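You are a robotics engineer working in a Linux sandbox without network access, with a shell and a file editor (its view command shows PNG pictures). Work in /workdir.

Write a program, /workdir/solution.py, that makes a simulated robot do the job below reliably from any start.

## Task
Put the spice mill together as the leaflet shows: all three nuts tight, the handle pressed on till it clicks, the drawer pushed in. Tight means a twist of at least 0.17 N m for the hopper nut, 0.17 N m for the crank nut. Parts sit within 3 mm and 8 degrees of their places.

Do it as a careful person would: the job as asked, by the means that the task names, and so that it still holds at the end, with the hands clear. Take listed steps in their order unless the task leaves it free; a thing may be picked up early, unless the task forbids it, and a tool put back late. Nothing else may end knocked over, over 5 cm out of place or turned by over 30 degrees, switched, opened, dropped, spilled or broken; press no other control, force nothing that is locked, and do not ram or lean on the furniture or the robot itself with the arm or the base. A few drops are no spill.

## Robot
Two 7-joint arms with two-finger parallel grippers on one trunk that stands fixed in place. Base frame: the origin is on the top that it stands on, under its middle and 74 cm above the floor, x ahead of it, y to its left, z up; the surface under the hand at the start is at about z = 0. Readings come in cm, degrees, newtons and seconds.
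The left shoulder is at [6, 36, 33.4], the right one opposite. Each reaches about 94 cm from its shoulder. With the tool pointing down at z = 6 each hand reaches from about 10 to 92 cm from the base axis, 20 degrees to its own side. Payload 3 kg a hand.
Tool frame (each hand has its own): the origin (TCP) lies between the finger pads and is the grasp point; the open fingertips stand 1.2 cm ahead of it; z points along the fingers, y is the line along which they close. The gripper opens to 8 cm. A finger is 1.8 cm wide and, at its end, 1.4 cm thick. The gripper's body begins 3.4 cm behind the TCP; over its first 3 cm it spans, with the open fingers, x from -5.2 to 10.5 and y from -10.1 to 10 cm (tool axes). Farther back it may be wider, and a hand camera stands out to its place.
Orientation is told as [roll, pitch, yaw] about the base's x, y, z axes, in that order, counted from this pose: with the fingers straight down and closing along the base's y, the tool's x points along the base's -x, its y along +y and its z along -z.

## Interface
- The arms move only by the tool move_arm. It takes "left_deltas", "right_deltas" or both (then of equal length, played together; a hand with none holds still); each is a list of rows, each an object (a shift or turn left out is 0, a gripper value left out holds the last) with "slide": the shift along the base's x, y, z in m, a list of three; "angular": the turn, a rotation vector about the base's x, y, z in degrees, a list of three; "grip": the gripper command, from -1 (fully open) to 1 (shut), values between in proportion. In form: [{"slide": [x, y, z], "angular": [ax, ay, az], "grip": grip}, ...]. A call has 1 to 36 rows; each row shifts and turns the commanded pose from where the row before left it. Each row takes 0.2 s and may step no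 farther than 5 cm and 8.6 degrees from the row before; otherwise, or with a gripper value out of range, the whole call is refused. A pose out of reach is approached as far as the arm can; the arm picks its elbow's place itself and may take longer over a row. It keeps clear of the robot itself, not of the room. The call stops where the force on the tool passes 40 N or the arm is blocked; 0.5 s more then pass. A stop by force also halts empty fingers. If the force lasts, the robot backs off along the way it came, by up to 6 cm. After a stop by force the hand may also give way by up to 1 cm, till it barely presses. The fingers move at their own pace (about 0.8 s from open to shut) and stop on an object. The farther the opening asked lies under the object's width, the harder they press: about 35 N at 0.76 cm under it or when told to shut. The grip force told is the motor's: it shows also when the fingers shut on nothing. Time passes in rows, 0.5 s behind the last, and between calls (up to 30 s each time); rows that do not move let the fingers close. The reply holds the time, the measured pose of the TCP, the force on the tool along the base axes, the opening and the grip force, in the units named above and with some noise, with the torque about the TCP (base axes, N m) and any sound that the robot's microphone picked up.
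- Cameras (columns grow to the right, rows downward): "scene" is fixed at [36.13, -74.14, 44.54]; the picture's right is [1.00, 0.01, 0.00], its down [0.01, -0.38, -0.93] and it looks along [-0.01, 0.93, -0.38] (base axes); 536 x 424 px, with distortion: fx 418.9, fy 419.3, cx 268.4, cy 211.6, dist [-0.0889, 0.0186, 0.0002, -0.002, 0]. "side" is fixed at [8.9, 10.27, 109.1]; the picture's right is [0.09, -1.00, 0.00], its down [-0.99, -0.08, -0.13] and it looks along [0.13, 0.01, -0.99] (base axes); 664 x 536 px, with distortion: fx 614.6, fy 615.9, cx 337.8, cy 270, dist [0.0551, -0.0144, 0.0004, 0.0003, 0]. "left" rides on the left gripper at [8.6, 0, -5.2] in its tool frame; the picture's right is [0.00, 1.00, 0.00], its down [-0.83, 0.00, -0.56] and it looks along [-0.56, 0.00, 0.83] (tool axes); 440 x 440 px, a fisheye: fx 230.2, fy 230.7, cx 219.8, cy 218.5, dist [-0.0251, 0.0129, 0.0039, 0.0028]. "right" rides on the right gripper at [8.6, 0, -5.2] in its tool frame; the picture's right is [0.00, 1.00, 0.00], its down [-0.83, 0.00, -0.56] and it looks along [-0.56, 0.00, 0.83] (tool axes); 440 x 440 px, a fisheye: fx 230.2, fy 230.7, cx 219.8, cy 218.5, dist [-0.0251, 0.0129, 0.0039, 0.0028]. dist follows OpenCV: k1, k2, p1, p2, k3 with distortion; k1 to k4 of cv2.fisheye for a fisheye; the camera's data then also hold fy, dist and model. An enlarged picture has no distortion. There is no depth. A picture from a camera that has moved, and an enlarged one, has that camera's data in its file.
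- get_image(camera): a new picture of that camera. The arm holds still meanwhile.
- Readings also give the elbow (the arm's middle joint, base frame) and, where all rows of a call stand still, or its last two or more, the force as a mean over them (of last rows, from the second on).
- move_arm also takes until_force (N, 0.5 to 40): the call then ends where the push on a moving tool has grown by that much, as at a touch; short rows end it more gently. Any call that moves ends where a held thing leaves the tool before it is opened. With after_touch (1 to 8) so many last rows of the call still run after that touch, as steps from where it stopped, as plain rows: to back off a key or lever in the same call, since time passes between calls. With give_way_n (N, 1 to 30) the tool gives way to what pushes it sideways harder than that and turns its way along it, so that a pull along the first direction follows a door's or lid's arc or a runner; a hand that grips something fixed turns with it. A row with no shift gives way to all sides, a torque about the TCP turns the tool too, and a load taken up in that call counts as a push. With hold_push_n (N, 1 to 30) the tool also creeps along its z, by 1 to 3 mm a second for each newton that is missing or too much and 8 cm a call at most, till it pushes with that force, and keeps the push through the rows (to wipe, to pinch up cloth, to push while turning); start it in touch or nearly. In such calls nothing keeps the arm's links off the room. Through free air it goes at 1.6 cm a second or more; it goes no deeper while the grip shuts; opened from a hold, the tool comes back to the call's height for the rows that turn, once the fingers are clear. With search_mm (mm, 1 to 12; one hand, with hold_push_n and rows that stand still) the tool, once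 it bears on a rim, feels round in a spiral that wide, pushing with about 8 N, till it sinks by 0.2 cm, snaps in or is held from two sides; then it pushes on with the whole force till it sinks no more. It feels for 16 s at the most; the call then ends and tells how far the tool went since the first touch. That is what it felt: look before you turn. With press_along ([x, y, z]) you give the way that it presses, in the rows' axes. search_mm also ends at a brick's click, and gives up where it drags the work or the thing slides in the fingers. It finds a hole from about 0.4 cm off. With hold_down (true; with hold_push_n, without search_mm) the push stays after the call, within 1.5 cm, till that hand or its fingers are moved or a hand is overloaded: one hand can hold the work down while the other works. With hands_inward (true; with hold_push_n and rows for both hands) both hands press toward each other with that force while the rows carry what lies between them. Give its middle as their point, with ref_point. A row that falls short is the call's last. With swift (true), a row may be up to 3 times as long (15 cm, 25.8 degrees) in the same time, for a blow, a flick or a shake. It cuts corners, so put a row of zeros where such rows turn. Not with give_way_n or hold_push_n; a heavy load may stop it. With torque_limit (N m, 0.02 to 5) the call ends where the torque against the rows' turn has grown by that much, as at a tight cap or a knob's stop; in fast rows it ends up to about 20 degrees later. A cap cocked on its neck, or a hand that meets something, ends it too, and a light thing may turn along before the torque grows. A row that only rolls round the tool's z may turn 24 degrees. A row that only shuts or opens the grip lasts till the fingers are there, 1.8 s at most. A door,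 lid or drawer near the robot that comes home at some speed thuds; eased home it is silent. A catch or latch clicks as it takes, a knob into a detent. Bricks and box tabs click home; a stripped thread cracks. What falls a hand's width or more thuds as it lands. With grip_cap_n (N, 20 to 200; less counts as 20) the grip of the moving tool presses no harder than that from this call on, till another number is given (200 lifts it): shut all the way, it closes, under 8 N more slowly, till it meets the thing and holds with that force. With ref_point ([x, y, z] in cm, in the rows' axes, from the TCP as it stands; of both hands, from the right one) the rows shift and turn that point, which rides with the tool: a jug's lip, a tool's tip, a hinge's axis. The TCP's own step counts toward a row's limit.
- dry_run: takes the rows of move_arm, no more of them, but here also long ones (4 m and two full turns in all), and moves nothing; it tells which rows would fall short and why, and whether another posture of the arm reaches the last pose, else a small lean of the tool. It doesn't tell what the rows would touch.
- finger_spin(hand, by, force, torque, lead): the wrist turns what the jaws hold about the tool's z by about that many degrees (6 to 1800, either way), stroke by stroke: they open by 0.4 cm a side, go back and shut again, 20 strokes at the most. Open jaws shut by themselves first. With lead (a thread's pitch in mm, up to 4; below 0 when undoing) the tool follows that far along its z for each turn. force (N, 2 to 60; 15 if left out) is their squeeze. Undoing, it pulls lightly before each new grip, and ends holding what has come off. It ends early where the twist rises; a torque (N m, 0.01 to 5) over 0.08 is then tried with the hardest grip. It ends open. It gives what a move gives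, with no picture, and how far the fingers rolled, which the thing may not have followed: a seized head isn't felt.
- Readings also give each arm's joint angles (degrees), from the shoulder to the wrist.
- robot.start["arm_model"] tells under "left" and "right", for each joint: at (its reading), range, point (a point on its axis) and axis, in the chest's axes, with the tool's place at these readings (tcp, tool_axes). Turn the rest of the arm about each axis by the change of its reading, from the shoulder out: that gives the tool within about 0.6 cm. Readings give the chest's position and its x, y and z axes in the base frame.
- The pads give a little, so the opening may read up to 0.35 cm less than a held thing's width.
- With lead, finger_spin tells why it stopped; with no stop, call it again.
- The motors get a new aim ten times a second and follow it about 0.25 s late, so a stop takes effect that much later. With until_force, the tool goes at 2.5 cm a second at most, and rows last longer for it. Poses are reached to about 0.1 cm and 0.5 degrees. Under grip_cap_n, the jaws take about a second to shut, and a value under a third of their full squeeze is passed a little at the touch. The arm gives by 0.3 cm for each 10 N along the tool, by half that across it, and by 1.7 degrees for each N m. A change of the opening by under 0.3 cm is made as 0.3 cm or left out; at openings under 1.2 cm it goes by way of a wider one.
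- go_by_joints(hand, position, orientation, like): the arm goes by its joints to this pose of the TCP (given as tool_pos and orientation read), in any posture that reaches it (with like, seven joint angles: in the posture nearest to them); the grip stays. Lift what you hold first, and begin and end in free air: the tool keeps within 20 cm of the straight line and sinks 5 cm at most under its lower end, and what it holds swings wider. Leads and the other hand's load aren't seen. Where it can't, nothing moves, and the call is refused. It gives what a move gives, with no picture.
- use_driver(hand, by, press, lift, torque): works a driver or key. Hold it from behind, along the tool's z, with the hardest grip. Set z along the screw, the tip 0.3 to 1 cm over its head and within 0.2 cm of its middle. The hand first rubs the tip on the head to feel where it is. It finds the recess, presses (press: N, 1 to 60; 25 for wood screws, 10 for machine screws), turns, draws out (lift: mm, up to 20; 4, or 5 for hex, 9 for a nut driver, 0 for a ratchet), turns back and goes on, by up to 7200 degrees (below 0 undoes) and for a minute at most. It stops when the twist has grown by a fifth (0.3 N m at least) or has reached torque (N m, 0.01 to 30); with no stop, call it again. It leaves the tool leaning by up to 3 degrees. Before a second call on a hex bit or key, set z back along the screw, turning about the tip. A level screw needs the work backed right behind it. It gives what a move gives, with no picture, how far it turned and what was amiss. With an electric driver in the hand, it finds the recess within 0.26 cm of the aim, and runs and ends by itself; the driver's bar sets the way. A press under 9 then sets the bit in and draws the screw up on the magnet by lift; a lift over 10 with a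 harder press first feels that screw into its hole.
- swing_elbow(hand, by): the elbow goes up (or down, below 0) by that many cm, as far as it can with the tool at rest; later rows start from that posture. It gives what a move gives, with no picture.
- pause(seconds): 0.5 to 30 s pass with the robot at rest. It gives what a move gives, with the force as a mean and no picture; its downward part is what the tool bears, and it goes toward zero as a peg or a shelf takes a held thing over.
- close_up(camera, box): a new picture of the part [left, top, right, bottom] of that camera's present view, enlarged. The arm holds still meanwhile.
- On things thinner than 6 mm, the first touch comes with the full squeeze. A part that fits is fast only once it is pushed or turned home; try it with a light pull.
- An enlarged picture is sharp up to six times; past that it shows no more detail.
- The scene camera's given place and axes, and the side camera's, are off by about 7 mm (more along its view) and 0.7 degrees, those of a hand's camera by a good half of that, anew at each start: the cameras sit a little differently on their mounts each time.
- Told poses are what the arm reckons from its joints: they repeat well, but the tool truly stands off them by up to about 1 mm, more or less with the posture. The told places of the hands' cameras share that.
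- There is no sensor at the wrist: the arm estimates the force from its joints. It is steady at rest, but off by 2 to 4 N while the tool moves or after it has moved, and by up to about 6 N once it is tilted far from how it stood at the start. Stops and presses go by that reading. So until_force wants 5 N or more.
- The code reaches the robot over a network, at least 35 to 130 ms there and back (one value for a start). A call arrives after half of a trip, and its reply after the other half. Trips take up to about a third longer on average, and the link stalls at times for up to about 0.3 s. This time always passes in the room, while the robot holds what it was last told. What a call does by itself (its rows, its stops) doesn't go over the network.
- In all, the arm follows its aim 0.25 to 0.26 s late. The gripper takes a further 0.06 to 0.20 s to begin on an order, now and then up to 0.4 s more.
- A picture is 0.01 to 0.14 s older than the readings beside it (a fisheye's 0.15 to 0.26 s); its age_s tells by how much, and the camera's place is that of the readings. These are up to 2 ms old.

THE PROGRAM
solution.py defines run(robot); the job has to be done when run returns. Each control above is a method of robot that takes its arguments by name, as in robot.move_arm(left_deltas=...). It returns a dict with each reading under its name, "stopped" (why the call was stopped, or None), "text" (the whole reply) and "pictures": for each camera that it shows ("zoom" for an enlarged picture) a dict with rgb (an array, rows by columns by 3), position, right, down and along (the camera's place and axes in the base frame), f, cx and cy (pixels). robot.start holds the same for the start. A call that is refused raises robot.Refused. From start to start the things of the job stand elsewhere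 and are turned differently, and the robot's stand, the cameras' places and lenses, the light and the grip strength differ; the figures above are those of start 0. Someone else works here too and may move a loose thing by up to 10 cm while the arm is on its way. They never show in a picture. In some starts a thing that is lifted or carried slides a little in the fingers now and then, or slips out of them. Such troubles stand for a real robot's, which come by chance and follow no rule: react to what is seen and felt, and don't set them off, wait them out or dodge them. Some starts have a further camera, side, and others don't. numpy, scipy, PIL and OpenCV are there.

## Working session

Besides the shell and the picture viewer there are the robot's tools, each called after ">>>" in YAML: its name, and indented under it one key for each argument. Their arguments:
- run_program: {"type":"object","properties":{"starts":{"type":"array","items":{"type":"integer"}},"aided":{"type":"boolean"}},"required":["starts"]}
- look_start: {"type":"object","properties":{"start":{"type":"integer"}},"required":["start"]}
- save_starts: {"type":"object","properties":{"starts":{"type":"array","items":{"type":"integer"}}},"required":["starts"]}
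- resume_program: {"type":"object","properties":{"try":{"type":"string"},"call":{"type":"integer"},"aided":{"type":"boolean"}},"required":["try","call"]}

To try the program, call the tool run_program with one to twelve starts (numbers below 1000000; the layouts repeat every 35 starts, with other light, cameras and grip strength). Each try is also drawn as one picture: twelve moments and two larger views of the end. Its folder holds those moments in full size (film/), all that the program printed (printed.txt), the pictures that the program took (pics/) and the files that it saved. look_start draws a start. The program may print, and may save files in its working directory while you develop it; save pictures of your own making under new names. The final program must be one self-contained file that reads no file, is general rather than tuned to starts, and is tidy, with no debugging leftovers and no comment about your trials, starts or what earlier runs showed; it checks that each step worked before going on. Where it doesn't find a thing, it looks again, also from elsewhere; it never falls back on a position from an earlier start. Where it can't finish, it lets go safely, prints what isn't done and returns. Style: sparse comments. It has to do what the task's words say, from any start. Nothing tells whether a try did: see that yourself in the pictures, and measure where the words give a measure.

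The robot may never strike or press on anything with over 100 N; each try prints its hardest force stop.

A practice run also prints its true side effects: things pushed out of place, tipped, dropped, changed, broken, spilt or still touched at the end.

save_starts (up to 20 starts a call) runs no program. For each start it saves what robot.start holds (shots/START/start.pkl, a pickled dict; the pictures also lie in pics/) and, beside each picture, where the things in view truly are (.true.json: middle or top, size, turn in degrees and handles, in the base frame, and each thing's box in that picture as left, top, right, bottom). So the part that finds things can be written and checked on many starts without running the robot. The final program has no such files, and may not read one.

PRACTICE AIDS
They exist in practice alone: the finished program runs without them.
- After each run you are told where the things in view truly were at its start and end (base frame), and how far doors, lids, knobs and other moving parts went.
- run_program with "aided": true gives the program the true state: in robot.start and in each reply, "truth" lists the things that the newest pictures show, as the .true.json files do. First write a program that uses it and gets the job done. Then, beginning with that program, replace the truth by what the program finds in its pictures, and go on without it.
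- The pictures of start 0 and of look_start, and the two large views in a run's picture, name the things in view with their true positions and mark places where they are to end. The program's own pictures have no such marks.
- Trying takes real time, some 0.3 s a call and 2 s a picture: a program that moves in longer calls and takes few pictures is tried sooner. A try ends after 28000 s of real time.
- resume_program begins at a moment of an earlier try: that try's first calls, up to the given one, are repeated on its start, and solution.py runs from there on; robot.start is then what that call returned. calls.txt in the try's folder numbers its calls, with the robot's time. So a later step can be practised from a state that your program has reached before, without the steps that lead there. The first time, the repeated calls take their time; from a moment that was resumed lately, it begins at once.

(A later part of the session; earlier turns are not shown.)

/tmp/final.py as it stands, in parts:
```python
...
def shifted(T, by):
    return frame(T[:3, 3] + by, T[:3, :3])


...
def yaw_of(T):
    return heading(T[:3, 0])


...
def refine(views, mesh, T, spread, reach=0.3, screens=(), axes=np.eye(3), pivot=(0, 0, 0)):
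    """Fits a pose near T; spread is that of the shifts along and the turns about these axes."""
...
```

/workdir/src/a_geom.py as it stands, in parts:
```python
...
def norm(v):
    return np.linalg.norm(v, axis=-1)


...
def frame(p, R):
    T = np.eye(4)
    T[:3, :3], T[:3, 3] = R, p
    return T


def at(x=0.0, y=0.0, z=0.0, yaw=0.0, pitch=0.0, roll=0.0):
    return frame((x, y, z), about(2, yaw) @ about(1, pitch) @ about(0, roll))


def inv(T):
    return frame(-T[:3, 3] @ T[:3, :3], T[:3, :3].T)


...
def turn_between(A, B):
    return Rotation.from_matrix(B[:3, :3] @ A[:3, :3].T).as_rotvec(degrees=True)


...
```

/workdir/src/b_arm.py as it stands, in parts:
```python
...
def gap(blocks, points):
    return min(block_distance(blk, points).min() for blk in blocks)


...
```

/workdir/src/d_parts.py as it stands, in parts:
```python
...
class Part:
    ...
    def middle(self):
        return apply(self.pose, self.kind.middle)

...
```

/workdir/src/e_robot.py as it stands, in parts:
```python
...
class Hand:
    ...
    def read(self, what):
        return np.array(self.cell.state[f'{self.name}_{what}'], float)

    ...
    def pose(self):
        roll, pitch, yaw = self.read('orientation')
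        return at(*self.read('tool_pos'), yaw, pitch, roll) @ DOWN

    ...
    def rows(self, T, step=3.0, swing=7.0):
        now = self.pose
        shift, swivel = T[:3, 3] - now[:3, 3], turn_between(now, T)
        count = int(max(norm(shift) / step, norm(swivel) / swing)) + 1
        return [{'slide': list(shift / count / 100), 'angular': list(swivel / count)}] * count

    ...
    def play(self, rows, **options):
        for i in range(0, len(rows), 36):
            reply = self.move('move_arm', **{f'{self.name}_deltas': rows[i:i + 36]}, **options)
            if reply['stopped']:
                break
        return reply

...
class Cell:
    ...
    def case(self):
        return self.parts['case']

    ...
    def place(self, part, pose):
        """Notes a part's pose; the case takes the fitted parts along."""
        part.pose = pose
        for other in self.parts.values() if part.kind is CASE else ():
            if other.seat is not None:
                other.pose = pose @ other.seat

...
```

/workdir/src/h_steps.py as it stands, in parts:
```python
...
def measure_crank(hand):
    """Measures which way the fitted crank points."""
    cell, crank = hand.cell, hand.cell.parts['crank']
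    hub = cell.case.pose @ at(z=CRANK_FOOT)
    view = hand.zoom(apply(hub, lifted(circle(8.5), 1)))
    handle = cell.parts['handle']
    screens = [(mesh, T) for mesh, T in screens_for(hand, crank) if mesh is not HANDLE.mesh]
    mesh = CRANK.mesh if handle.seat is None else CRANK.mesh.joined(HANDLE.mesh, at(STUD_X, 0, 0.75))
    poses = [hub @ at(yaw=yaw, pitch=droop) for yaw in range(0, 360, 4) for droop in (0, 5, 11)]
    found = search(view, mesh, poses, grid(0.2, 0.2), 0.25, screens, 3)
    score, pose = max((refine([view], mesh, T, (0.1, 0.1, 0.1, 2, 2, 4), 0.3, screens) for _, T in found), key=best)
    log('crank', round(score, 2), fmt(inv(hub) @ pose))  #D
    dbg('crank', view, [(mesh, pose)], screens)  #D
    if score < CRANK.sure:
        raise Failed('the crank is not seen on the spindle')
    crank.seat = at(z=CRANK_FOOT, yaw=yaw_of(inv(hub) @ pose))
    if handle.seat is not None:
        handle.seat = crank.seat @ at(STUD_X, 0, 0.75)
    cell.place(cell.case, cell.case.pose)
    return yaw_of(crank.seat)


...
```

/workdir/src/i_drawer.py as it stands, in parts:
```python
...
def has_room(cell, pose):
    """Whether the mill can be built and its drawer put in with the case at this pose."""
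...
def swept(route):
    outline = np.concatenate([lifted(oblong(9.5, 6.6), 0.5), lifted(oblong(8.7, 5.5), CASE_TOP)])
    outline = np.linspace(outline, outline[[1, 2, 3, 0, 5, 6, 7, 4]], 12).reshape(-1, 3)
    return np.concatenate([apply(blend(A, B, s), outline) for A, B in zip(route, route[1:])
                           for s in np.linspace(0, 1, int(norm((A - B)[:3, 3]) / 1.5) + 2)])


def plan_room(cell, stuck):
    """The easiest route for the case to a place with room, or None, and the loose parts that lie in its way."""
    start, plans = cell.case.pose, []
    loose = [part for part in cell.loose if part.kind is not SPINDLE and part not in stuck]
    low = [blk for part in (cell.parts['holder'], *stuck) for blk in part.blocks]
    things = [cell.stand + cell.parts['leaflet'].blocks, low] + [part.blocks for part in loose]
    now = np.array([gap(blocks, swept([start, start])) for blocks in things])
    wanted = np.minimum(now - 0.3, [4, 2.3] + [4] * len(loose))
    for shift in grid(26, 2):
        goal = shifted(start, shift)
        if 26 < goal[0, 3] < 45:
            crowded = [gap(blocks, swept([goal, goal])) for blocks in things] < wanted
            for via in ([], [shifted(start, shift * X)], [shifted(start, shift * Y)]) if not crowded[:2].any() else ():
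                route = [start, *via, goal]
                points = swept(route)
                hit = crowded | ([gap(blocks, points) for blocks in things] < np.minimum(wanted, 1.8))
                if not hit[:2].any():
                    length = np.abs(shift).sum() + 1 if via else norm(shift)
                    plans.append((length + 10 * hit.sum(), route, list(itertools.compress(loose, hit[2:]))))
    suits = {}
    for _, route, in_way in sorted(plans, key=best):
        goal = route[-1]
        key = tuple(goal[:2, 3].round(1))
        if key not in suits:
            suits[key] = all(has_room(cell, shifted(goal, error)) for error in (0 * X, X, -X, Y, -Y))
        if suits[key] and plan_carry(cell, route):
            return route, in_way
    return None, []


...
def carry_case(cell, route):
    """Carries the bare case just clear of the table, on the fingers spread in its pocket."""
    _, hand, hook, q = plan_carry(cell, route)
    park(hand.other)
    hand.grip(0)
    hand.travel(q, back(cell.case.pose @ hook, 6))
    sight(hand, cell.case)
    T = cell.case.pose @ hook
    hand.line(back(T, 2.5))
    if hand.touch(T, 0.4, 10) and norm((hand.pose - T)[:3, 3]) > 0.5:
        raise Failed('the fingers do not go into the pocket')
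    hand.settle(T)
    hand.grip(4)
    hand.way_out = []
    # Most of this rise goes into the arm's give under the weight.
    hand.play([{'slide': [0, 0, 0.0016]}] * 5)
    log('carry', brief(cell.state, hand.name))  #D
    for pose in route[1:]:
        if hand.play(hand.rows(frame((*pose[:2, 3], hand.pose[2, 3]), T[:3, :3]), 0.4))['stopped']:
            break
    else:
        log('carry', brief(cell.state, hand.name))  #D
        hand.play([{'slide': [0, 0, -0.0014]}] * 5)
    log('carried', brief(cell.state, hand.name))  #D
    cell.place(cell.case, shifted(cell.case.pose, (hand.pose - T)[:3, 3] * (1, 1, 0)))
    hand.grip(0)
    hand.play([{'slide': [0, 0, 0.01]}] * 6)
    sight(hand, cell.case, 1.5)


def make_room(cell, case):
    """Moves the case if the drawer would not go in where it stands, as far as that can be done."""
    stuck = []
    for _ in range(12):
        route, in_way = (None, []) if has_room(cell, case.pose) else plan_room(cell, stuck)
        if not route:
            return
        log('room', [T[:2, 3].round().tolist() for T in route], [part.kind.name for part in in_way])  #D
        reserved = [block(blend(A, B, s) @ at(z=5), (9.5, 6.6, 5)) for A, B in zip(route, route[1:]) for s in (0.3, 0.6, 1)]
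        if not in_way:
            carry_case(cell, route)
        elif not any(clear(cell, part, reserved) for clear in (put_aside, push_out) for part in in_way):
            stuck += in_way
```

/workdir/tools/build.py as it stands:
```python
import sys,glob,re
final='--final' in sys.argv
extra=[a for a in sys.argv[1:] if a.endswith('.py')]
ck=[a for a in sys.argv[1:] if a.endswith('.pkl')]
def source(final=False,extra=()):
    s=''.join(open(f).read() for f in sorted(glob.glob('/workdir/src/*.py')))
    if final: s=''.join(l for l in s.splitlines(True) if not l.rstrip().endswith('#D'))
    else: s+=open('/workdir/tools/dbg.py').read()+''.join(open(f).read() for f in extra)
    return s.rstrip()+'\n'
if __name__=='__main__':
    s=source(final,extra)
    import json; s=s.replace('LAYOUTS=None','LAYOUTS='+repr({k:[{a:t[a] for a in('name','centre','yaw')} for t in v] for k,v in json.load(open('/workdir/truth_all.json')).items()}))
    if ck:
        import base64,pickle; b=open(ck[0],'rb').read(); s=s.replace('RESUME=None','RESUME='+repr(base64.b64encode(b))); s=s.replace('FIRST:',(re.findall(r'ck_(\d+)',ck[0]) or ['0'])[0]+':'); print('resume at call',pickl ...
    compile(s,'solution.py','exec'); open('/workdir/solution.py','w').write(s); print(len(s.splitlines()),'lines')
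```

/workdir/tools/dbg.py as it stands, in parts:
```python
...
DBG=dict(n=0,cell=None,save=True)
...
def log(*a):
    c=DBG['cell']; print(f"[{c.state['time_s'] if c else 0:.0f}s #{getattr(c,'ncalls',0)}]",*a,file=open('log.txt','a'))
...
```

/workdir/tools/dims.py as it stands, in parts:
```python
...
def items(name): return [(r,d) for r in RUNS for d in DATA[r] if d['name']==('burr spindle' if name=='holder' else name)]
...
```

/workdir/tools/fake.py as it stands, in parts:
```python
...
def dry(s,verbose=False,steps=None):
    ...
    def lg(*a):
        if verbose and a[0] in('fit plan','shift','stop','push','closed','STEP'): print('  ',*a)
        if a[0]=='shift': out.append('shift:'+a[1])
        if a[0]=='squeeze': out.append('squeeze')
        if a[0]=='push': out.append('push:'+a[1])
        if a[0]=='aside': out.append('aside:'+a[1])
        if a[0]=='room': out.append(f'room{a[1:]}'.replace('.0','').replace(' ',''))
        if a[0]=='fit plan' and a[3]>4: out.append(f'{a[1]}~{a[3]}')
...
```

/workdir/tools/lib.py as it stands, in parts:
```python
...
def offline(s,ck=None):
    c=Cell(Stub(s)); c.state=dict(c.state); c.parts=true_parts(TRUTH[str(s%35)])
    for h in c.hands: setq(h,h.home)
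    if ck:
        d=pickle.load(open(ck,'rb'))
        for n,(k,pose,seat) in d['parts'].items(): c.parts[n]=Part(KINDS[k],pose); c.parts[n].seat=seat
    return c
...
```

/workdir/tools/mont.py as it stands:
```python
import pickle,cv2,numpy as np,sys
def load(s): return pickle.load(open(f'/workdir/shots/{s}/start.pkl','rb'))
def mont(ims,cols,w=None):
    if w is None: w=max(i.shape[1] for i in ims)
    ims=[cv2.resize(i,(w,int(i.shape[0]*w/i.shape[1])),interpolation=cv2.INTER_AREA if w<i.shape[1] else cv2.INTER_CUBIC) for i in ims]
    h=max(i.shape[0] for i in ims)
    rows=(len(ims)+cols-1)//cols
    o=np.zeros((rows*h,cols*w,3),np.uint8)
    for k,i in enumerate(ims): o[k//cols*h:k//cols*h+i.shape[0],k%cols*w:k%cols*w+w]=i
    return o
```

```bash
cd /workdir; cat /tmp/f0.txt /tmp/f1.txt | tr -d "'" | cut -c1-300
```

```text
11 FAIL drawer pushed in: no way to bring the drawer to its place [shift:drawer, push:crank, slow:crank:40, shift:handle, push:drawer, push:drawer, push:drawer, push:drawer, push:drawer, push:drawer, push:drawer, push:drawer]  1114s 3447deg
13 ok [shift:hopper nut]  31s 3389deg
15 ok ["room([[42,4],[30,4]],[crank])", shift:crank, room([[42,4],[30,4]],[])]  31s 3124deg
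17 ok [room([[39,8],[33,6]],[])]  23s 3125deg
19 ok [shift:handle]  26s 3069deg
12 ok ["room([[40,-2],[32,-0]],[hoppernut])", shift:hopper nut, room([[40,-2],[32,-0]],[]), shift:hopper nut, shift:crank, shift:handle]  56s 3171deg
14 ok [shift:hopper nut, shift:crank, handle~4.03, shift:drawer]  45s 3727deg
16 ok ["room([[21,-10],[27,-18]],[hoppernut])", shift:hopper nut, room([[21,-10],[27,-18]],[]), shift:hopper nut, shift:crank, shift:crank nut, shift:handle]  69s 3759deg
18 ok [shift:crank, shift:crank nut]  43s 3562deg
20 ok [shift:crank, handle~4.1]  36s 3358deg
22 ok [shift:handle, shift:drawer]  32s 3284deg
24 ok ["room([[38,7],[28,7]],[burrring,drawer,hopper])", shift:burr ring, "room([[38,7],[28,7]],[drawer,hopper])", shift:drawer, "room([[38,7],[28,7]],[hopper])", shift:hopper, room([[38,7],[28,7]],[]), slow:case:34, shift:handle]  59s 3375deg
26 ok [shift:burr ring, shift:hopper, shift:hopper nut, shift:collar]  51s 3684deg
28 ok ["room([[38,-0],[36,-0]],[hoppernut])", shift:hopper nut, room([[38,-0],[36,-0]],[]), shift:burr ring, shift:hopper nut, shift:handle]  65s 3485deg
30 ok ["room([[19,15],[27,9]],[hoppernut,drawer])", shift:hopper nut, "room([[19,15],[27,9]],[drawer])", shift:drawer, room([[19,15],[27,9]],[]), slow:case:27, shift:crank]  50s 4278deg
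32 ok [shift:crank, shift:drawer]  27s 3547deg
34 ok ["room([[40,1],[38,-9]],[hoppernut])", shift:hopper nut, room([[40,1],[38,-9]],[]), slow:case:25, shift:crank nut, handle~4.15, shift:drawer]  68s 3590deg
```

```bash
cd /workdir; cat > /tmp/t.py <<'E'
from lib import *
import time
c=offline(11); DBG['save']=False
for n,p in c.parts.items(): print(n,p.middle.round(1),round(yaw_of(p.pose)))
print(c.hands[0].arm.shoulder,c.hands[1].arm.shoulder)
t=time.time(); print('has_room',has_room(c,c.case.pose),time.time()-t)
E
cd tools; OMP_NUM_THREADS=1 PYTHONPATH=.:$PYTHONPATH python3 /tmp/t.py; cd ..; grep -n "room\|shift\|STEP drawer\|fit plan drawer\|FAILED" runs/062_start116/log.txt | cut -c1-200
```

```text
burr ring [48.4 38.7  1.2] 135
spindle [42.1  4.6  6.2] -112
handle [ 26.5 -36.8   1.3] 19
crank nut [ 34.  -36.8   1. ] -74
hopper nut [ 30.6 -23.9   0.6] 6
hopper nut 2 [ 20.  -23.2   0.6] 82
crank [44.5 -6.   1.2] -72
drawer [ 41.6 -23.2   1.8] 165
hopper [22.  24.7  2.2] -165
leaflet [58.2 -2.9 13.4] -91
case [26.7 -1.1  5.4] -65
collar [34.5 19.2  0.6] -85
holder [42.1  4.6  0.9] -112
[ 6.   36.   33.39] [  6.   -36.    33.39]
has_room False 0.4109179973602295
20:[77s #56] STEP room round the case
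21:[77s #56] room [[27.0, -1.0], [33.0, -7.0]] ['drawer', 'crank']
22:[77s #56] shift drawer right 0.17 [ 40.13 -28.99   2.65] ypr[-14.5   0.    0. ] [ 50.87 -42.34   0.  ] ypr[120.   0.   0.]
24:[109s #61] FAILED the drawer is not where it was
27:[121s #73] room [[27.0, -1.0], [33.0, -7.0]] ['crank']
31:[172s #86] room [[27.0, -1.0], [33.0, -7.0]] ['crank']
32:[172s #86] shift crank left 0.32 [42.16 -8.43  1.4 ] ypr[-63.7   0.    0. ] [38.89 29.8   0.  ] ypr[-30.   0.   0.]
38:[236s #108] room [[27.0, -1.0], [33.0, -7.0]] []
317:[1530s #1004] shift handle right 3.29 [ 26.32 -36.55   1.7 ] ypr[-46.6  36.    0. ] [35.74 18.    1.48] ypr[  0.  86. 180.]
325:[1574s #1030] FAILED the handle is not where it was
331:[1597s #1048] FAILED the handle is not where it was
355:[1676s #1111] STEP drawer pushed in
356:[1676s #1111] fit plan drawer left 3.14 1.74 [ 0.   -2.15  1.7 ] ypr[90.  0.  0.]
```

```bash
cd /workdir; cat > /tmp/t.py <<'E'
from lib import *
import time
c=offline(11); DBG['save']=False
start=c.case.pose
print('     '+''.join('%4d'%y for y in range(20,-27,-2)))
for dx in range(18,-3,-2):
    row=''
    for dy in range(20,-27,-2):
        goal=shifted(start,(dx,dy,0))
        g1=gap(c.stand+c.parts['leaflet'].blocks,swept([goal,goal])); g2=gap(c.parts['holder'].blocks,swept([goal,goal]))
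        row+='   '+('s' if g1<4 else 'h' if g2<2.3 else 'Y' if has_room(c,goal) else '.')
    print('%4d '%dx+row,flush=True)
t=time.time(); r=plan_room(c,[]); print(r and r[0] and [T[:2,3] for T in r[0]],time.time()-t)
E
cd tools; OMP_NUM_THREADS=1 PYTHONPATH=.:$PYTHONPATH python3 /tmp/t.py; cat /tmp/dry2.txt | cut -c1-200 | grep -v " ok "; tail -n 8 /tmp/f0.txt | cut -c1-250
```

```text
       20  18  16  14  12  10   8   6   4   2   0  -2  -4  -6  -8 -10 -12 -14 -16 -18 -20 -22 -24 -26
  18    s   s   s   s   s   s   s   s   s   s   s   s   s   s   s   s   s   s   s   s   s   s   s   s
  16    s   s   s   s   s   s   s   s   s   s   s   s   s   s   s   s   s   s   s   s   s   s   s   s
  14    s   s   s   s   s   s   s   s   s   s   s   s   s   s   s   s   s   s   s   s   s   s   s   s
  12    s   s   s   s   s   s   s   s   s   s   s   s   s   s   s   s   s   s   s   s   s   s   s   .
  10    s   s   s   s   s   s   s   s   s   s   s   s   s   s   s   s   s   s   s   s   s   .   .   .
   8    Y   h   h   h   h   h   h   h   h   h   h   h   h   h   h   .   .   .   .   .   .   .   .   .
   6    Y   h   h   h   h   h   h   h   h   h   h   h   h   .   .   .   .   .   .   .   .   .   .   .
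   4    Y   h   h   h   h   h   h   h   h   h   h   .   Y   .   .   .   .   .   .   .   .   .   .   .
   2    Y   .   h   h   h   h   h   h   h   .   .   .   .   .   .   .   .   .   .   .   .   .   .   .
   0    .   .   .   .   h   h   h   .   .   .   .   .   .   .   .   .   .   .   .   .   .   .   .   .
  -2    .   .   .   .   .   .   .   .   .   .   .   .   .   .   .   .   .   .   .   .   .   .   .   .
None 18.012623071670532
11 FAIL drawer pushed in: no way to bring the drawer to its place ['shift:drawer', 'push:crank', 'slow:crank:40', 'shift:handle', 'push:drawer', 'push:drawer', 'push:drawer', 'push:drawer', 'push:drawer', 'push:drawer', 'push:drawer', 'push:drawer'] 
13 ok ['shift:hopper nut']  31s 3389deg
15 ok ["room([[42,4],[30,4]],['crank'])", 'shift:crank', 'room([[42,4],[30,4]],[])']  31s 3124deg
17 ok ['room([[39,8],[33,6]],[])']  23s 3125deg
19 ok ['shift:handle']  26s 3069deg
21 ok ['shift:crank', 'shift:handle']  27s 3875deg
```

```bash
cd /workdir; python3 - <<'E'
p='src/i_drawer.py'; s=open(p).read()
s=s.replace("""def plan_room(cell, stuck):
    \"\"\"The easiest route for the case to a place with room, or None, and the loose parts that lie in its way.\"\"\"
""","""def plan_room(cell, stuck, swing):
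    \"\"\"The easiest route to a place with room for the case, turned so, and the loose parts in its way; or None.\"\"\"
""")
s=s.replace("""        goal = shifted(start, shift)
        if 26 <""","""        goal = shifted(start @ at(yaw=swing), shift)
        if 26 <""")
s=s.replace("""            return route, in_way
    return None, []
""","""            return route, in_way
""")
s=s.replace("np.linspace(0, 1, int(norm((A - B)[:3, 3]) / 1.5) + 2)])","np.linspace(0, 1, int(norm((A - B)[:3, 3]) / 1.5 + norm(turn_between(A, B)) / 8) + 2)])")
s=s.replace("""        if hand.play(hand.rows(frame((*pose[:2, 3], hand.pose[2, 3]), T[:3, :3]), 0.4))['stopped']:""",
"""        if hand.play(hand.rows(frame((*pose[:2, 3], hand.pose[2, 3]), (pose @ hook)[:3, :3]), 0.4, 1.5))['stopped']:""")
s=s.replace("""    cell.place(cell.case, shifted(cell.case.pose, (hand.pose - T)[:3, 3] * (1, 1, 0)))
""","""    cell.place(cell.case, at(*hand.pose[:2, 3], 0, yaw_of(hand.pose @ inv(hook))))
""")
s=s.replace("""        route, in_way = (None, []) if has_room(cell, case.pose) else plan_room(cell, stuck)
        if not route:
            return
""","""        plans = (plan_room(cell, stuck, swing) for swing in (0, 25, -25))
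        plan = not has_room(cell, case.pose) and next(filter(None, plans), None)
        if not plan:
            return
        route, in_way = plan
""")
s=s.replace("log('room', [T[:2, 3].round().tolist() for T in route],","log('room', [[*T[:2, 3].round().tolist(), round(yaw_of(T))] for T in route],")
open(p,'w').write(s)
E
cat src/a_geom.py; cat /tmp/dry2.txt | cut -c1-200 | tail -n 12; cd tools;  OMP_NUM_THREADS=1 timeout 300 python3 fake.py 11 -v | cut -c1-200
```

```text
"""Assembles the spice mill with two arms. Lengths are in cm, angles in degrees."""
import collections
import contextlib
import copy
import functools
import itertools

import cv2
import numpy as np
from scipy.spatial.transform import Rotation

X, Y, Z = np.eye(3)
DOWN = np.diag([-1.0, 1.0, -1.0, 1.0])
HANDS = ('left', 'right')


class Failed(Exception):
    """A step did not work out."""


# ---------------------------------------------------------------- geometry

def best(scored):
    return scored[0]


def norm(v):
    return np.linalg.norm(v, axis=-1)


def unit(v):
    return v / (norm(v)[..., None] + 1e-12)


def wrap(angle, period=360):
    return (angle + period / 2) % period - period / 2


def about(axis, angle):
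    """Rotation matrices about the coordinate axis 0, 1 or 2."""
    a = np.radians(angle)
    j, k = (axis + 1) % 3, (axis + 2) % 3
    R = np.zeros(np.shape(a) + (3, 3))
    R[..., axis, axis] = 1
    R[..., j, j] = R[..., k, k] = np.cos(a)
    R[..., k, j] = np.sin(a)
    R[..., j, k] = -np.sin(a)
    return R


def frame(p, R):
    T = np.eye(4)
    T[:3, :3], T[:3, 3] = R, p
    return T


def at(x=0.0, y=0.0, z=0.0, yaw=0.0, pitch=0.0, roll=0.0):
    return frame((x, y, z), about(2, yaw) @ about(1, pitch) @ about(0, roll))


def inv(T):
    return frame(-T[:3, 3] @ T[:3, :3], T[:3, :3].T)


def apply(T, points):
    return np.asarray(points, float) @ T[:3, :3].T + T[:3, 3]


def shifted(T, by):
    return frame(T[:3, 3] + by, T[:3, :3])


def turn(vector):
    return Rotation.from_rotvec(vector, degrees=True).as_matrix()


def turn_between(A, B):
    return Rotation.from_matrix(B[:3, :3] @ A[:3, :3].T).as_rotvec(degrees=True)


def alike(A, B, shift, angle):
    return norm((A - B)[:3, 3]) < shift and norm(turn_between(A, B)) < angle


def angle_between(a, b):
    return np.degrees(np.arctan2(norm(np.cross(a, b)), np.dot(a, b)))


def heading(v):
    return np.degrees(np.arctan2(v[1], v[0]))


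def yaw_of(T):
    return heading(T[:3, 0])


def blend(A, B, s):
    return frame(A[:3, 3] + s * (B[:3, 3] - A[:3, 3]), turn(s * turn_between(A, B)) @ A[:3, :3])
```

```bash
cd /workdir; cat /tmp/dry2.txt | cut -c1-230 | awk '$1>20 && $1%2==1'; cd tools;  OMP_NUM_THREADS=1 timeout 200 python3 -u fake.py 11 -v | cut -c1-200
```

```text
21 ok [shift:crank, shift:handle]  27s 3875deg
23 ok [shift:hopper, shift:hopper nut, shift:crank nut, shift:handle]  54s 3059deg
25 ok ["room([[39,10],[27,10]],[cranknut,hoppernut])", shift:crank nut, "room([[39,10],[27,10]],[hoppernut])", shift:hopper nut, room([[39,10],[27,10]],[]), slow:case:26, shift:hopper]  45s 3094deg
27 ok [shift:burr ring, shift:crank, shift:handle, shift:drawer]  36s 3870deg
29 ok ["room([[17,18],[33,4]],[hoppernut,drawer])", shift:hopper nut, "room([[17,18],[33,4]],[drawer])", shift:drawer, room([[17,18],[33,4]],[]), slow:case:33, shift:crank nut]  61s 3917deg
31 ok [shift:hopper nut, shift:crank, shift:handle, shift:handle, shift:drawer]  51s 3799deg
33 ok [shift:hopper nut, shift:handle]  33s 3587deg
   STEP room round the case
   shift hopper nut right 0.34 [ 30.71 -23.85   1.64] ypr[26. 20.  0.] [ 42. -44.   0.] ypr[-30.   0.   0.]
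   shift drawer left 0.64 [ 37.97 -21.19   2.65] ypr[-105.    0.    0.] [37.13 28.34  0.  ] ypr[-60.   0.   0.]
   push crank right [46.55 -2.46  1.75] ypr[-30.   0.   0.] [44.05 -6.79  1.75] ypr[-30.   0.   0.]
```

```bash
cd /workdir; sed -i "s/if verbose and a\[0\] in('fit plan','shift',/if verbose and a[0] in('room','fit plan','shift',/" tools/fake.py; cd tools;  OMP_NUM_THREADS=1 timeout 570 python3 -u fake.py 11 -v | cut -c1-200
```

```text
   STEP room round the case
   room [[27.0, -1.0, -65], [33.0, -11.0, -90]] ['hopper nut', 'crank', 'drawer']
   shift hopper nut right 0.34 [ 30.71 -23.85   1.64] ypr[26. 20.  0.] [ 42. -44.   0.] ypr[-30.   0.   0.]
   room [[27.0, -1.0, -65], [33.0, -11.0, -90]] ['crank', 'drawer']
   shift drawer left 0.64 [ 37.97 -21.19   2.65] ypr[-105.    0.    0.] [37.13 28.34  0.  ] ypr[-60.   0.   0.]
   room [[27.0, -1.0, -65], [33.0, -11.0, -90]] ['crank']
   push crank right [46.55 -2.46  1.75] ypr[-30.   0.   0.] [44.05 -6.79  1.75] ypr[-30.   0.   0.]
   room [[27.0, -1.0, -65], [33.0, -11.0, -90]] ['crank']
   shift crank right 0.51 [41.78 -7.86  1.54] ypr[108. -10.   0.] [ 48.   -32.41   0.  ] ypr[-90.   0.   0.]
   room [[27.0, -1.0, -65], [33.0, -11.0, -90]] []
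   STEP spindle in its bearing
   fit plan spindle right 0.47 1.0 [0. 0. 8.] ypr[-90.   0.   0.]
   STEP burr ring in its pocket
   fit plan burr ring left 1.66 4.2 [ 0.   -0.25  2.6 ] ypr[-90.  45.   0.]
   STEP hopper on the case
   fit plan hopper right 2.17 1.8 [-0.12 -0.    4.63] ypr[180.  20.   0.]
   STEP first hopper nut tight
   fit plan hopper nut right 1.36 2.4 [0.  0.  1.4] ypr[80.  0.  0.]
   STEP second hopper nut tight
   fit plan hopper nut left 1.55 2.4 [0.  0.  1.4] ypr[160.   0.   0.]
   STEP collar on the spindle
   fit plan collar left 1.4 2.35 [0.09 0.08 1.64] ypr[40. 20.  0.]
   STEP crank on the square
   fit plan crank right 0.55 1.78 [1.6 0.  1.4] ypr[0. 0. 0.]
   STEP crank nut tight
   fit plan crank nut left 1.27 2.4 [0.  0.  1.4] ypr[40.  0.  0.]
   stop left [37.65 -6.15 14.1 ] ypr[-135.  -60.    0.] [  19.   22.   12.  123.   58.   71. -142.] 45 [ 32.7  -11.1   16.85] ypr[45.  0.  0.]
   STEP crank along the case
   STEP handle pressed on
   shift handle right 2.44 [ 26.18 -36.91   1.7 ] ypr[19. 36.  0.] [ 41.73 -44.     1.08] ypr[180.  83.   0.]
   fit plan handle right 1.97 2.6 [-0.35  0.    2.3 ] ypr[180.  90.   0.]
   STEP crank still along the case
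   STEP drawer pushed in
   shift drawer left 1.34 [41.14 26.    2.65] ypr[-150.    0.    0.] [46.34 37.13  0.  ] ypr[-30.   0.   0.]
   fit plan drawer left 1.18 1.74 [ 0.   -2.15  1.7 ] ypr[90.  0.  0.]
   closed 4.9737991503207e-14  [ 0.   -9.74  3.36] ypr[-90.  43.   0.]
   STEP crank left along the case
11 ok ["room([[27,-1,-65],[33,-11,-90]],['hoppernut','crank','drawer'])", 'shift:hopper nut', "room([[27,-1,-65],[33,-11,-90]],['crank','drawer'])", 'shift:drawer', "room([[27,-1,-65],[33,-11,-90]],['
```

```bash
cd /workdir; cat src/c_eye.py; cat tools/x_5.py tools/build.py
```

```text
# ---------------------------------------------------------------- pictures and model fitting

class View:
    """A picture with its camera; mount corrects the camera's told place."""

    def __init__(self, picture, mount=np.eye(4)):
        self.rgb = picture['rgb']
        axes = Rotation.from_matrix(np.c_[picture['right'], picture['down'], picture['along']]).as_matrix()
        self.told, self.mount = frame(picture['position'], axes), mount
        self.focal = np.array([picture['f'], picture.get('fy', picture['f'])])
        self.centre = np.array([picture['cx'], picture['cy']])
        self.lens, self.dist = picture.get('model'), picture.get('dist')
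        self.size = np.array(self.rgb.shape[1::-1])
        self.slopes = {}

    @property
    def pose(self):
        return self.told @ self.mount

    def pixels(self, local):
        xy, z = local[..., :2], local[..., 2:]
        if self.lens == 'fisheye':
            r = norm(xy)[..., None] + 1e-9
            t = np.arctan2(r, z)
            xy = xy / r * t * np.polyval([*self.dist[::-1], 1], t * t)
        else:
            xy = xy / np.maximum(z, 1e-3)
            if self.dist is not None:
                xy = xy * np.polyval([self.dist[1], self.dist[0], 1], np.minimum(norm(xy)[..., None] ** 2, 2))
        return xy * self.focal + self.centre

    def project(self, points):
        return self.pixels(apply(inv(self.pose), points))

    def rays(self, uv):
        """The directions in which these pixels of a fisheye look."""
        xy = (uv - self.centre) / self.focal
        t = norm(xy)[..., None] / np.polyval([*self.dist[::-1], 1], np.minimum(norm(xy)[..., None] ** 2, 1.2))
        return np.concatenate([unit(xy) * np.sin(t), np.cos(t)], -1) @ self.pose[:3, :3].T

    def inside(self, uv, border=3):
        lit = self.lens != 'fisheye' or norm(uv - self.centre) < 0.555 * self.size[0]
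        return ((uv > border) & (uv < self.size - 1 - border)).all(-1) & lit

    def slope(self, blur):
        """Colour gradients along the columns and the rows."""
        if blur not in self.slopes:
            image = cv2.GaussianBlur(np.log(self.rgb.astype(np.float32) + 25), (0, 0), blur)
            self.slopes[blur] = [cv2.Sobel(image, cv2.CV_32F, *d, scale=blur * 2.5 / 8) for d in ((1, 0), (0, 1))]
        return self.slopes[blur]

    def ridges(self, spread):
        """Edge strength for eight directions, shrunk so that a pixel is about this spread; and its scale."""
        shrink = 2 ** int(np.clip(np.log2(spread / 1.2), 0, 3))
        if ('ridges', shrink) not in self.slopes:
            gx, gy = self.slope(1.0 if shrink < 4 else 2.0)
            xx, xy, yy = ((a * b).mean(2) for a, b in ((gx, gx), (gx, gy), (gy, gy)))
            layers = []
            for a in np.arange(8) * np.pi / 8:
                across = np.maximum(xx * np.cos(a) ** 2 + xy * np.sin(2 * a) + yy * np.sin(a) ** 2, 0)
                layer = saturate(np.sqrt(across), 2 * np.sqrt(np.maximum(xx + yy - across, 0))).astype(np.float32)
                layer = cv2.dilate(layer, np.ones((shrink | 1, shrink | 1), np.uint8))[::shrink, ::shrink]
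                layers.append(np.pad(cv2.GaussianBlur(layer, (0, 0), 0.8), 1))
            self.slopes['ridges', shrink] = np.array(layers)
        return self.slopes['ridges', shrink], shrink

    def contrast(self, uv, normal, blur):
        """Step in log brightness across and along lines through these pixels."""
        gx, gy = (sample(g, uv) for g in self.slope(blur))
        nx, ny = normal[..., :1], normal[..., 1:]
        return norm(gx * nx + gy * ny) / 3 ** 0.5, norm(gy * nx - gx * ny) / 3 ** 0.5


def blurred(image, sigma):
    return cv2.GaussianBlur(image.astype(np.float32), (0, 0), sigma)


def sample(image, uv):
    flat = uv.reshape(-1, 2).astype(np.float32)
    padded = np.r_[flat, np.zeros((-len(flat) % 1024, 2), np.float32)].reshape(-1, 1024, 2)
    values = cv2.remap(image, padded, None, cv2.INTER_LINEAR)
    return values.reshape(-1, *image.shape[2:])[:len(flat)].reshape(uv.shape[:-1] + image.shape[2:])


def saturate(across, along, level=0.04):
    square = np.maximum(across - 0.7 * along, 0) ** 2
    return square / (square + level ** 2)


class Mesh:
    """Surfaces, each stretched over closed loops with equally many points, and loops marked on them."""

    def __init__(self, *surfaces, marks=()):
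        triangles, edges, normals = [], [], []
        for loop in marks:
            edges.append(np.stack([loop, np.roll(loop, -1, 0)], 1))
            normals.append(np.tile([X, Y], (len(loop), 1, 1)))
        for loops in surfaces:
            a = np.array(loops, float)
            b = np.roll(a, -1, 1)
            n = np.cross(b[1:] - a[:-1], a[1:] - b[:-1])
            n = np.where(norm(n)[..., None] > 1e-9, unit(n), np.nan)
            triangles += [np.stack(t, 2).reshape(-1, 3, 3) for t in ((a[:-1], b[:-1], b[1:]), (a[:-1], b[1:], a[1:]))]
            for ends, sides in (((a[1:-1], b[1:-1]), (n[:-1], n[1:])), ((a[:-1], a[1:]), (np.roll(n, 1, 1), n))):
                edges.append(np.stack(ends, 2).reshape(-1, 2, 3))
                normals.append(np.stack(sides, 2).reshape(-1, 2, 3))
        triangles, edges, normals = map(np.concatenate, (triangles, edges, normals))
        self.triangles = triangles[norm(np.cross(*(triangles[:, 1:] - triangles[:, :1]).transpose(1, 0, 2))) > 1e-6]
        bend = (normals[:, 0] * normals[:, 1]).sum(-1)
        keep = (bend < 0.9999) & (norm(edges[:, 1] - edges[:, 0]) > 1e-4)
        self.edges, self.normals, self.sharp = edges[keep], normals[keep], bend[keep] < 0.55
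        self.points = np.unique(self.triangles.reshape(-1, 3).round(2), axis=0)

    def joined(self, other, T):
        both = copy.copy(self)
        for name in ('triangles', 'edges', 'points'):
            setattr(both, name, np.r_[getattr(self, name), apply(T, getattr(other, name))])
        both.normals, both.sharp = np.r_[self.normals, other.normals @ T[:3, :3].T], np.r_[self.sharp, other.sharp]
        return both

    def toppled(self, up):
        """The direction in the mesh that is up once it has fallen to rest from standing with this one up."""
        a, b, c = self.triangles.transpose(1, 0, 2)
        arms = np.average((a + b + c) / 3, 0, norm(np.cross(b - a, c - a))) - self.points
        for _ in range(50):
            arm = arms[(arms @ up).argmax()]
            up = unit(up - 0.06 * unit(arm - (arm @ up) * up))
        return up

    def hides(self, eye, points):
        corners = (self.triangles - eye).transpose(0, 2, 1)
        corners = corners[np.abs(np.linalg.det(corners)) > 1e-6]
        rays = (points - eye).astype(np.float32)
        a, b, c = (rays @ row.T for row in np.linalg.inv(corners).astype(np.float32).transpose(1, 0, 2))
        return ((np.minimum(np.minimum(a, b), c) > -1e-4) & (a + b + c > 1 + 0.08 / norm(rays)[:, None])).any(1)

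    def outline(self, eye):
        """The creases and the contour edges as seen from eye."""
        facing = np.einsum('eij,ej->ei', self.normals, self.edges.mean(1) - eye)
        return self.edges[self.sharp | (facing.prod(1) < 0)]


def traced(view, mesh, T, screens=(), count=300):
    """Points and tangents on the outline that shows in this view, less what the screens (mesh, pose) hide."""
    eye = view.pose[:3, 3]
    edges = mesh.outline(apply(inv(T), eye))
    run = edges[:, 1] - edges[:, 0]
    seen = norm(np.cross(run, unit(edges.mean(1) - apply(inv(T), eye)))) + 1e-6
    end = np.cumsum(seen)
    s = (np.arange(10 * count) + 0.5) * end[-1] / (10 * count)
    i = np.searchsorted(end, s)
    points, tangents = edges[i, 1] - run[i] * ((end[i] - s) / seen[i])[:, None], unit(run[i])
    keep = np.flatnonzero(view.inside(view.project(apply(T, points))))
    keep = keep[::len(keep) // (2 * count) + 1]
    for screen, S in ((mesh, T), *screens):
        keep = keep[~screen.hides(apply(inv(S), eye), apply(inv(S) @ T, points[keep]))]
    return points[keep], tangents[keep]


def drawn(view, T, points, tangents):
    uv = view.project(apply(T, points))
    run = unit(view.project(apply(T, points + 0.01 * tangents)) - uv)
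    return uv, run[:, ::-1] * (1, -1)


def extent(uv):
    """A weight toward one for outlines that spread over enough of the picture to tell something."""
    cells = len(np.unique((uv // 4).astype(int), axis=0))
    return cells / (cells + 6)


def matched(view, uv, normal, reach):
    """Offset to the likeliest edge on each normal, and its weight."""
    blur = 1.0 if reach < 5 else 2.0
    t = np.arange(-int(2.5 * reach / blur) - 2, int(2.5 * reach / blur) + 3) * blur
    across, along = view.contrast(uv[:, None] + t[:, None] * normal[:, None], normal[:, None], blur)
    peak = (across[:, 1:-1] >= across[:, 2:]) & (across[:, 1:-1] > across[:, :-2])
    worth = (saturate(across, along) * (1 + np.minimum(across, 0.5)) * np.exp(-t * t / 2 / reach ** 2))[:, 1:-1] * peak
    rows, i = np.arange(len(uv)), worth.argmax(1)
    a, b, c = (across[rows, i + k] for k in range(3))
    return t[i + 1] + blur * np.clip((a - c) / (2 * (a - 2 * b + c) - 1e-9), -0.5, 0.5), worth[rows, i]


def nudge(x):
    return frame(x[:3], turn(x[3:]))


def fit(views, mesh, pose_of, spread, reach=0.4, screens=(), count=300, mount_of=None, start=None):
    """Finds the parameters, each with this spread about zero, that lay the mesh on the views' edges.

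    pose_of(x, view) gives the mesh's pose; returns x and the share of the outline that is seen.
    """
    spread = np.array(spread, float)
    x = np.zeros(len(spread)) if start is None else np.array(start, float)

    def pose(x, view):
        if mount_of:
            view.mount = mount_of(x)
        return pose_of(x, view)

    for stage, share in enumerate((1, 0.7, 0.5, 0.35, 0.25, 0.15, 0.1, 0.05, 0.0, 0.0, 0.0)):
        if stage in (0, 4, 8):
            lines = [traced(v, mesh, pose(x, v), screens(v) if callable(screens) else screens, count) for v in views]
        H, g, found = np.diag(spread ** -2.0), -x / spread ** 2, [np.zeros(20)]
        for view, (points, tangents) in zip(views, lines):
            if len(points) < 5:
                continue
            T = pose(x, view)
            uv, normal = drawn(view, T, points, tangents)
            pixels = max(1.3, share * reach * view.focal[0] / norm(apply(T, points[0]) - view.pose[:3, 3]))
            offset, weight = matched(view, uv, normal, pixels)
            J = np.stack([((view.project(apply(pose(x + d, view), points)) - uv) * normal).sum(1) / 1e-3
                          for d in 1e-3 * np.eye(len(x))], 1)
            found.append(np.minimum(weight, 1) * extent(uv))
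            weight = weight * 60 / count / pixels ** 2
            H, g = H + J.T @ (J * weight[:, None]), g + J.T @ (weight * offset)
        x = x + np.linalg.solve(H, g)
    for view in views:
        pose(x, view)
    return x, np.concatenate(found).mean()


def grid(reach, step, axes=(X, Y)):
    steps = np.arange(-int(reach / step), int(reach / step) + 1) * step
    shifts = np.array(list(itertools.product(steps, repeat=len(axes)))) @ np.array(axes)
    return shifts[norm(shifts) <= reach + 1e-6]


def search(view, mesh, poses, shifts, step, screens=(), keep=1):
    """The poses, each tried with all these shifts, whose outlines best meet the view's edges, as (score, pose)."""
    eye, found = view.pose, []
    layers, shrink = view.ridges(step * view.focal[0] / norm(poses[0][:3, 3] - eye[:3, 3]))
    for T in poses:
        points, tangents = traced(view, mesh, T, screens, 90)
        if len(points) < 10:
            continue
        uv, normal = drawn(view, T, points, tangents)
        way = np.round(np.arctan2(normal[:, 1], normal[:, 0]) * 8 / np.pi).astype(int) % 8
        local = apply(inv(eye) @ T, points).astype(np.float32) + (shifts @ eye[:3, :3]).astype(np.float32)[:, None]
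        cells = np.clip(view.pixels(local) / shrink + 1.5, 0, np.array(layers.shape[:0:-1]) - 1).astype(int)
        score = layers[way, cells[..., 1], cells[..., 0]].sum(1) / (len(points) + 5) * extent(uv)
        for _ in range(keep):
            top = score.argmax()
            found.append((score[top], shifted(T, shifts[top])))
            score = np.where(norm(shifts - shifts[top]) > 2.1 * step, score, 0)
    return sorted(found, key=lambda item: -item[0])[:keep]


def refine(views, mesh, T, spread, reach=0.3, screens=(), axes=np.eye(3), pivot=(0, 0, 0)):
    """Fits a pose near T; spread is that of the shifts along and the turns about these axes."""
    centre = apply(T, pivot)

    def pose_of(x, _=None):
        R = turn(axes @ x[3:])
        return frame(centre + axes @ x[:3] + R @ (T[:3, 3] - centre), R @ T[:3, :3])

    x, score = fit(views, mesh, pose_of, np.maximum(spread, 1e-3), reach, screens)
    return score, pose_of(x)


def lifted(outline, z):
    return np.c_[outline, np.full(len(outline), z)]


def circle(radius, x=0.0, count=36):
    a = np.linspace(0, 2 * np.pi, count, endpoint=False)
    return np.c_[x + radius * np.cos(a), radius * np.sin(a)]


def oblong(hx, hy, rounding=0.0, x=0.0, y=0.0):
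    arc = np.linspace(0, 90, 6) if rounding else np.array([45.0])
    a = np.radians(np.concatenate([arc + 90 * k for k in range(4)]))
    corner = np.repeat([(1, 1), (-1, 1), (-1, -1), (1, -1)], len(arc), 0) * (hx - rounding, hy - rounding)
    return corner + rounding * np.c_[np.cos(a), np.sin(a)] + (x, y)


def polygon(angles, sides):
    """Where rays at these angles meet a convex outline given by its sides (heading, distance)."""
    a, (normal, distance) = np.radians(angles), np.array(sides, float).T
    r = 1 / (np.cos(a[:, None] - np.radians(normal)) / distance).max(1)
    return np.c_[r * np.cos(a), r * np.sin(a)]


def regular(angles, count, distance):
    return polygon(angles, [(360 / count * k, distance) for k in range(count)])


def stack(*layers):
    return [lifted(outline, z) for outline, z in layers]


def prism(outline, low, high):
    middle = 0 * outline + outline.mean(0)
    return stack((middle, low), (outline, low), (outline, high), (middle, high))


def lathe(*profile, x=0.0, count=36):
    return stack(*[(circle(r, x, count), z) for r, z in profile])

def run(robot):
    cell=make_cell(robot); steps=STEPS[FIRST:]
    try: assemble(cell,steps)
    except Failed as why: print(f'stopping: {why}')
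    clear_away(cell)
    print('not done:',[t for t,_,_ in steps])
import sys,glob,re
final='--final' in sys.argv
extra=[a for a in sys.argv[1:] if a.endswith('.py')]
ck=[a for a in sys.argv[1:] if a.endswith('.pkl')]
def source(final=False,extra=()):
    s=''.join(open(f).read() for f in sorted(glob.glob('/workdir/src/*.py')))
    if final: s=''.join(l for l in s.splitlines(True) if not l.rstrip().endswith('#D'))
    else: s+=open('/workdir/tools/dbg.py').read()+''.join(open(f).read() for f in extra)
    return s.rstrip()+'\n'
if __name__=='__main__':
    s=source(final,extra)
    import json; s=s.replace('LAYOUTS=None','LAYOUTS='+repr({k:[{a:t[a] for a in('name','centre','yaw')} for t in v] for k,v in json.load(open('/workdir/truth_all.json')).items()}))
    if ck:
        import base64,pickle; b=open(ck[0],'rb').read(); s=s.replace('RESUME=None','RESUME='+repr(base64.b64encode(b))); s=s.replace('FIRST:',(re.findall(r'ck_(\d+)',ck[0]) or ['0'])[0]+':'); print('resume at call',pickle.loads(b)['ncalls'])
    compile(s,'solution.py','exec'); open('/workdir/solution.py','w').write(s); print(len(s.splitlines()),'lines')
```

```bash
cd /workdir; python3 - <<'E'
p='src/h_steps.py'; s=open(p).read()
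s=s.replace("""    score, pose = max((refine([view], mesh, T, (0.1, 0.1, 0.1, 2, 2, 4), 0.3, screens) for _, T in found), key=best)
""","""    fits = [refine([view], mesh, T, (0.1, 0.1, 0.1, 2, 2, 4), 0.3, screens) for _, T in found]
    score, pose = max(fits, key=best, default=(0, hub))
""")
open(p,'w').write(s)
p='src/k_run.py'; s=open(p).read()
s=s.replace("""    except Failed as why:
        print(f'stopping: {why}')
""","""    except Exception as why:
        print(f'stopping: {why}')
        import traceback; log('CRASH', traceback.format_exc())  #D
""")
open(p,'w').write(s)
E
cat > tools/x_turn.py <<'E'

_pr=plan_room
def plan_room(c,s,swing):
    return None if not swing and abs(yaw_of(c.case.pose)+65)<4 else _pr(c,s,swing)
E
cp -r src bak/src_071; python3 tools/build.py tools/x_turn.py
```

```text
2634 lines
```

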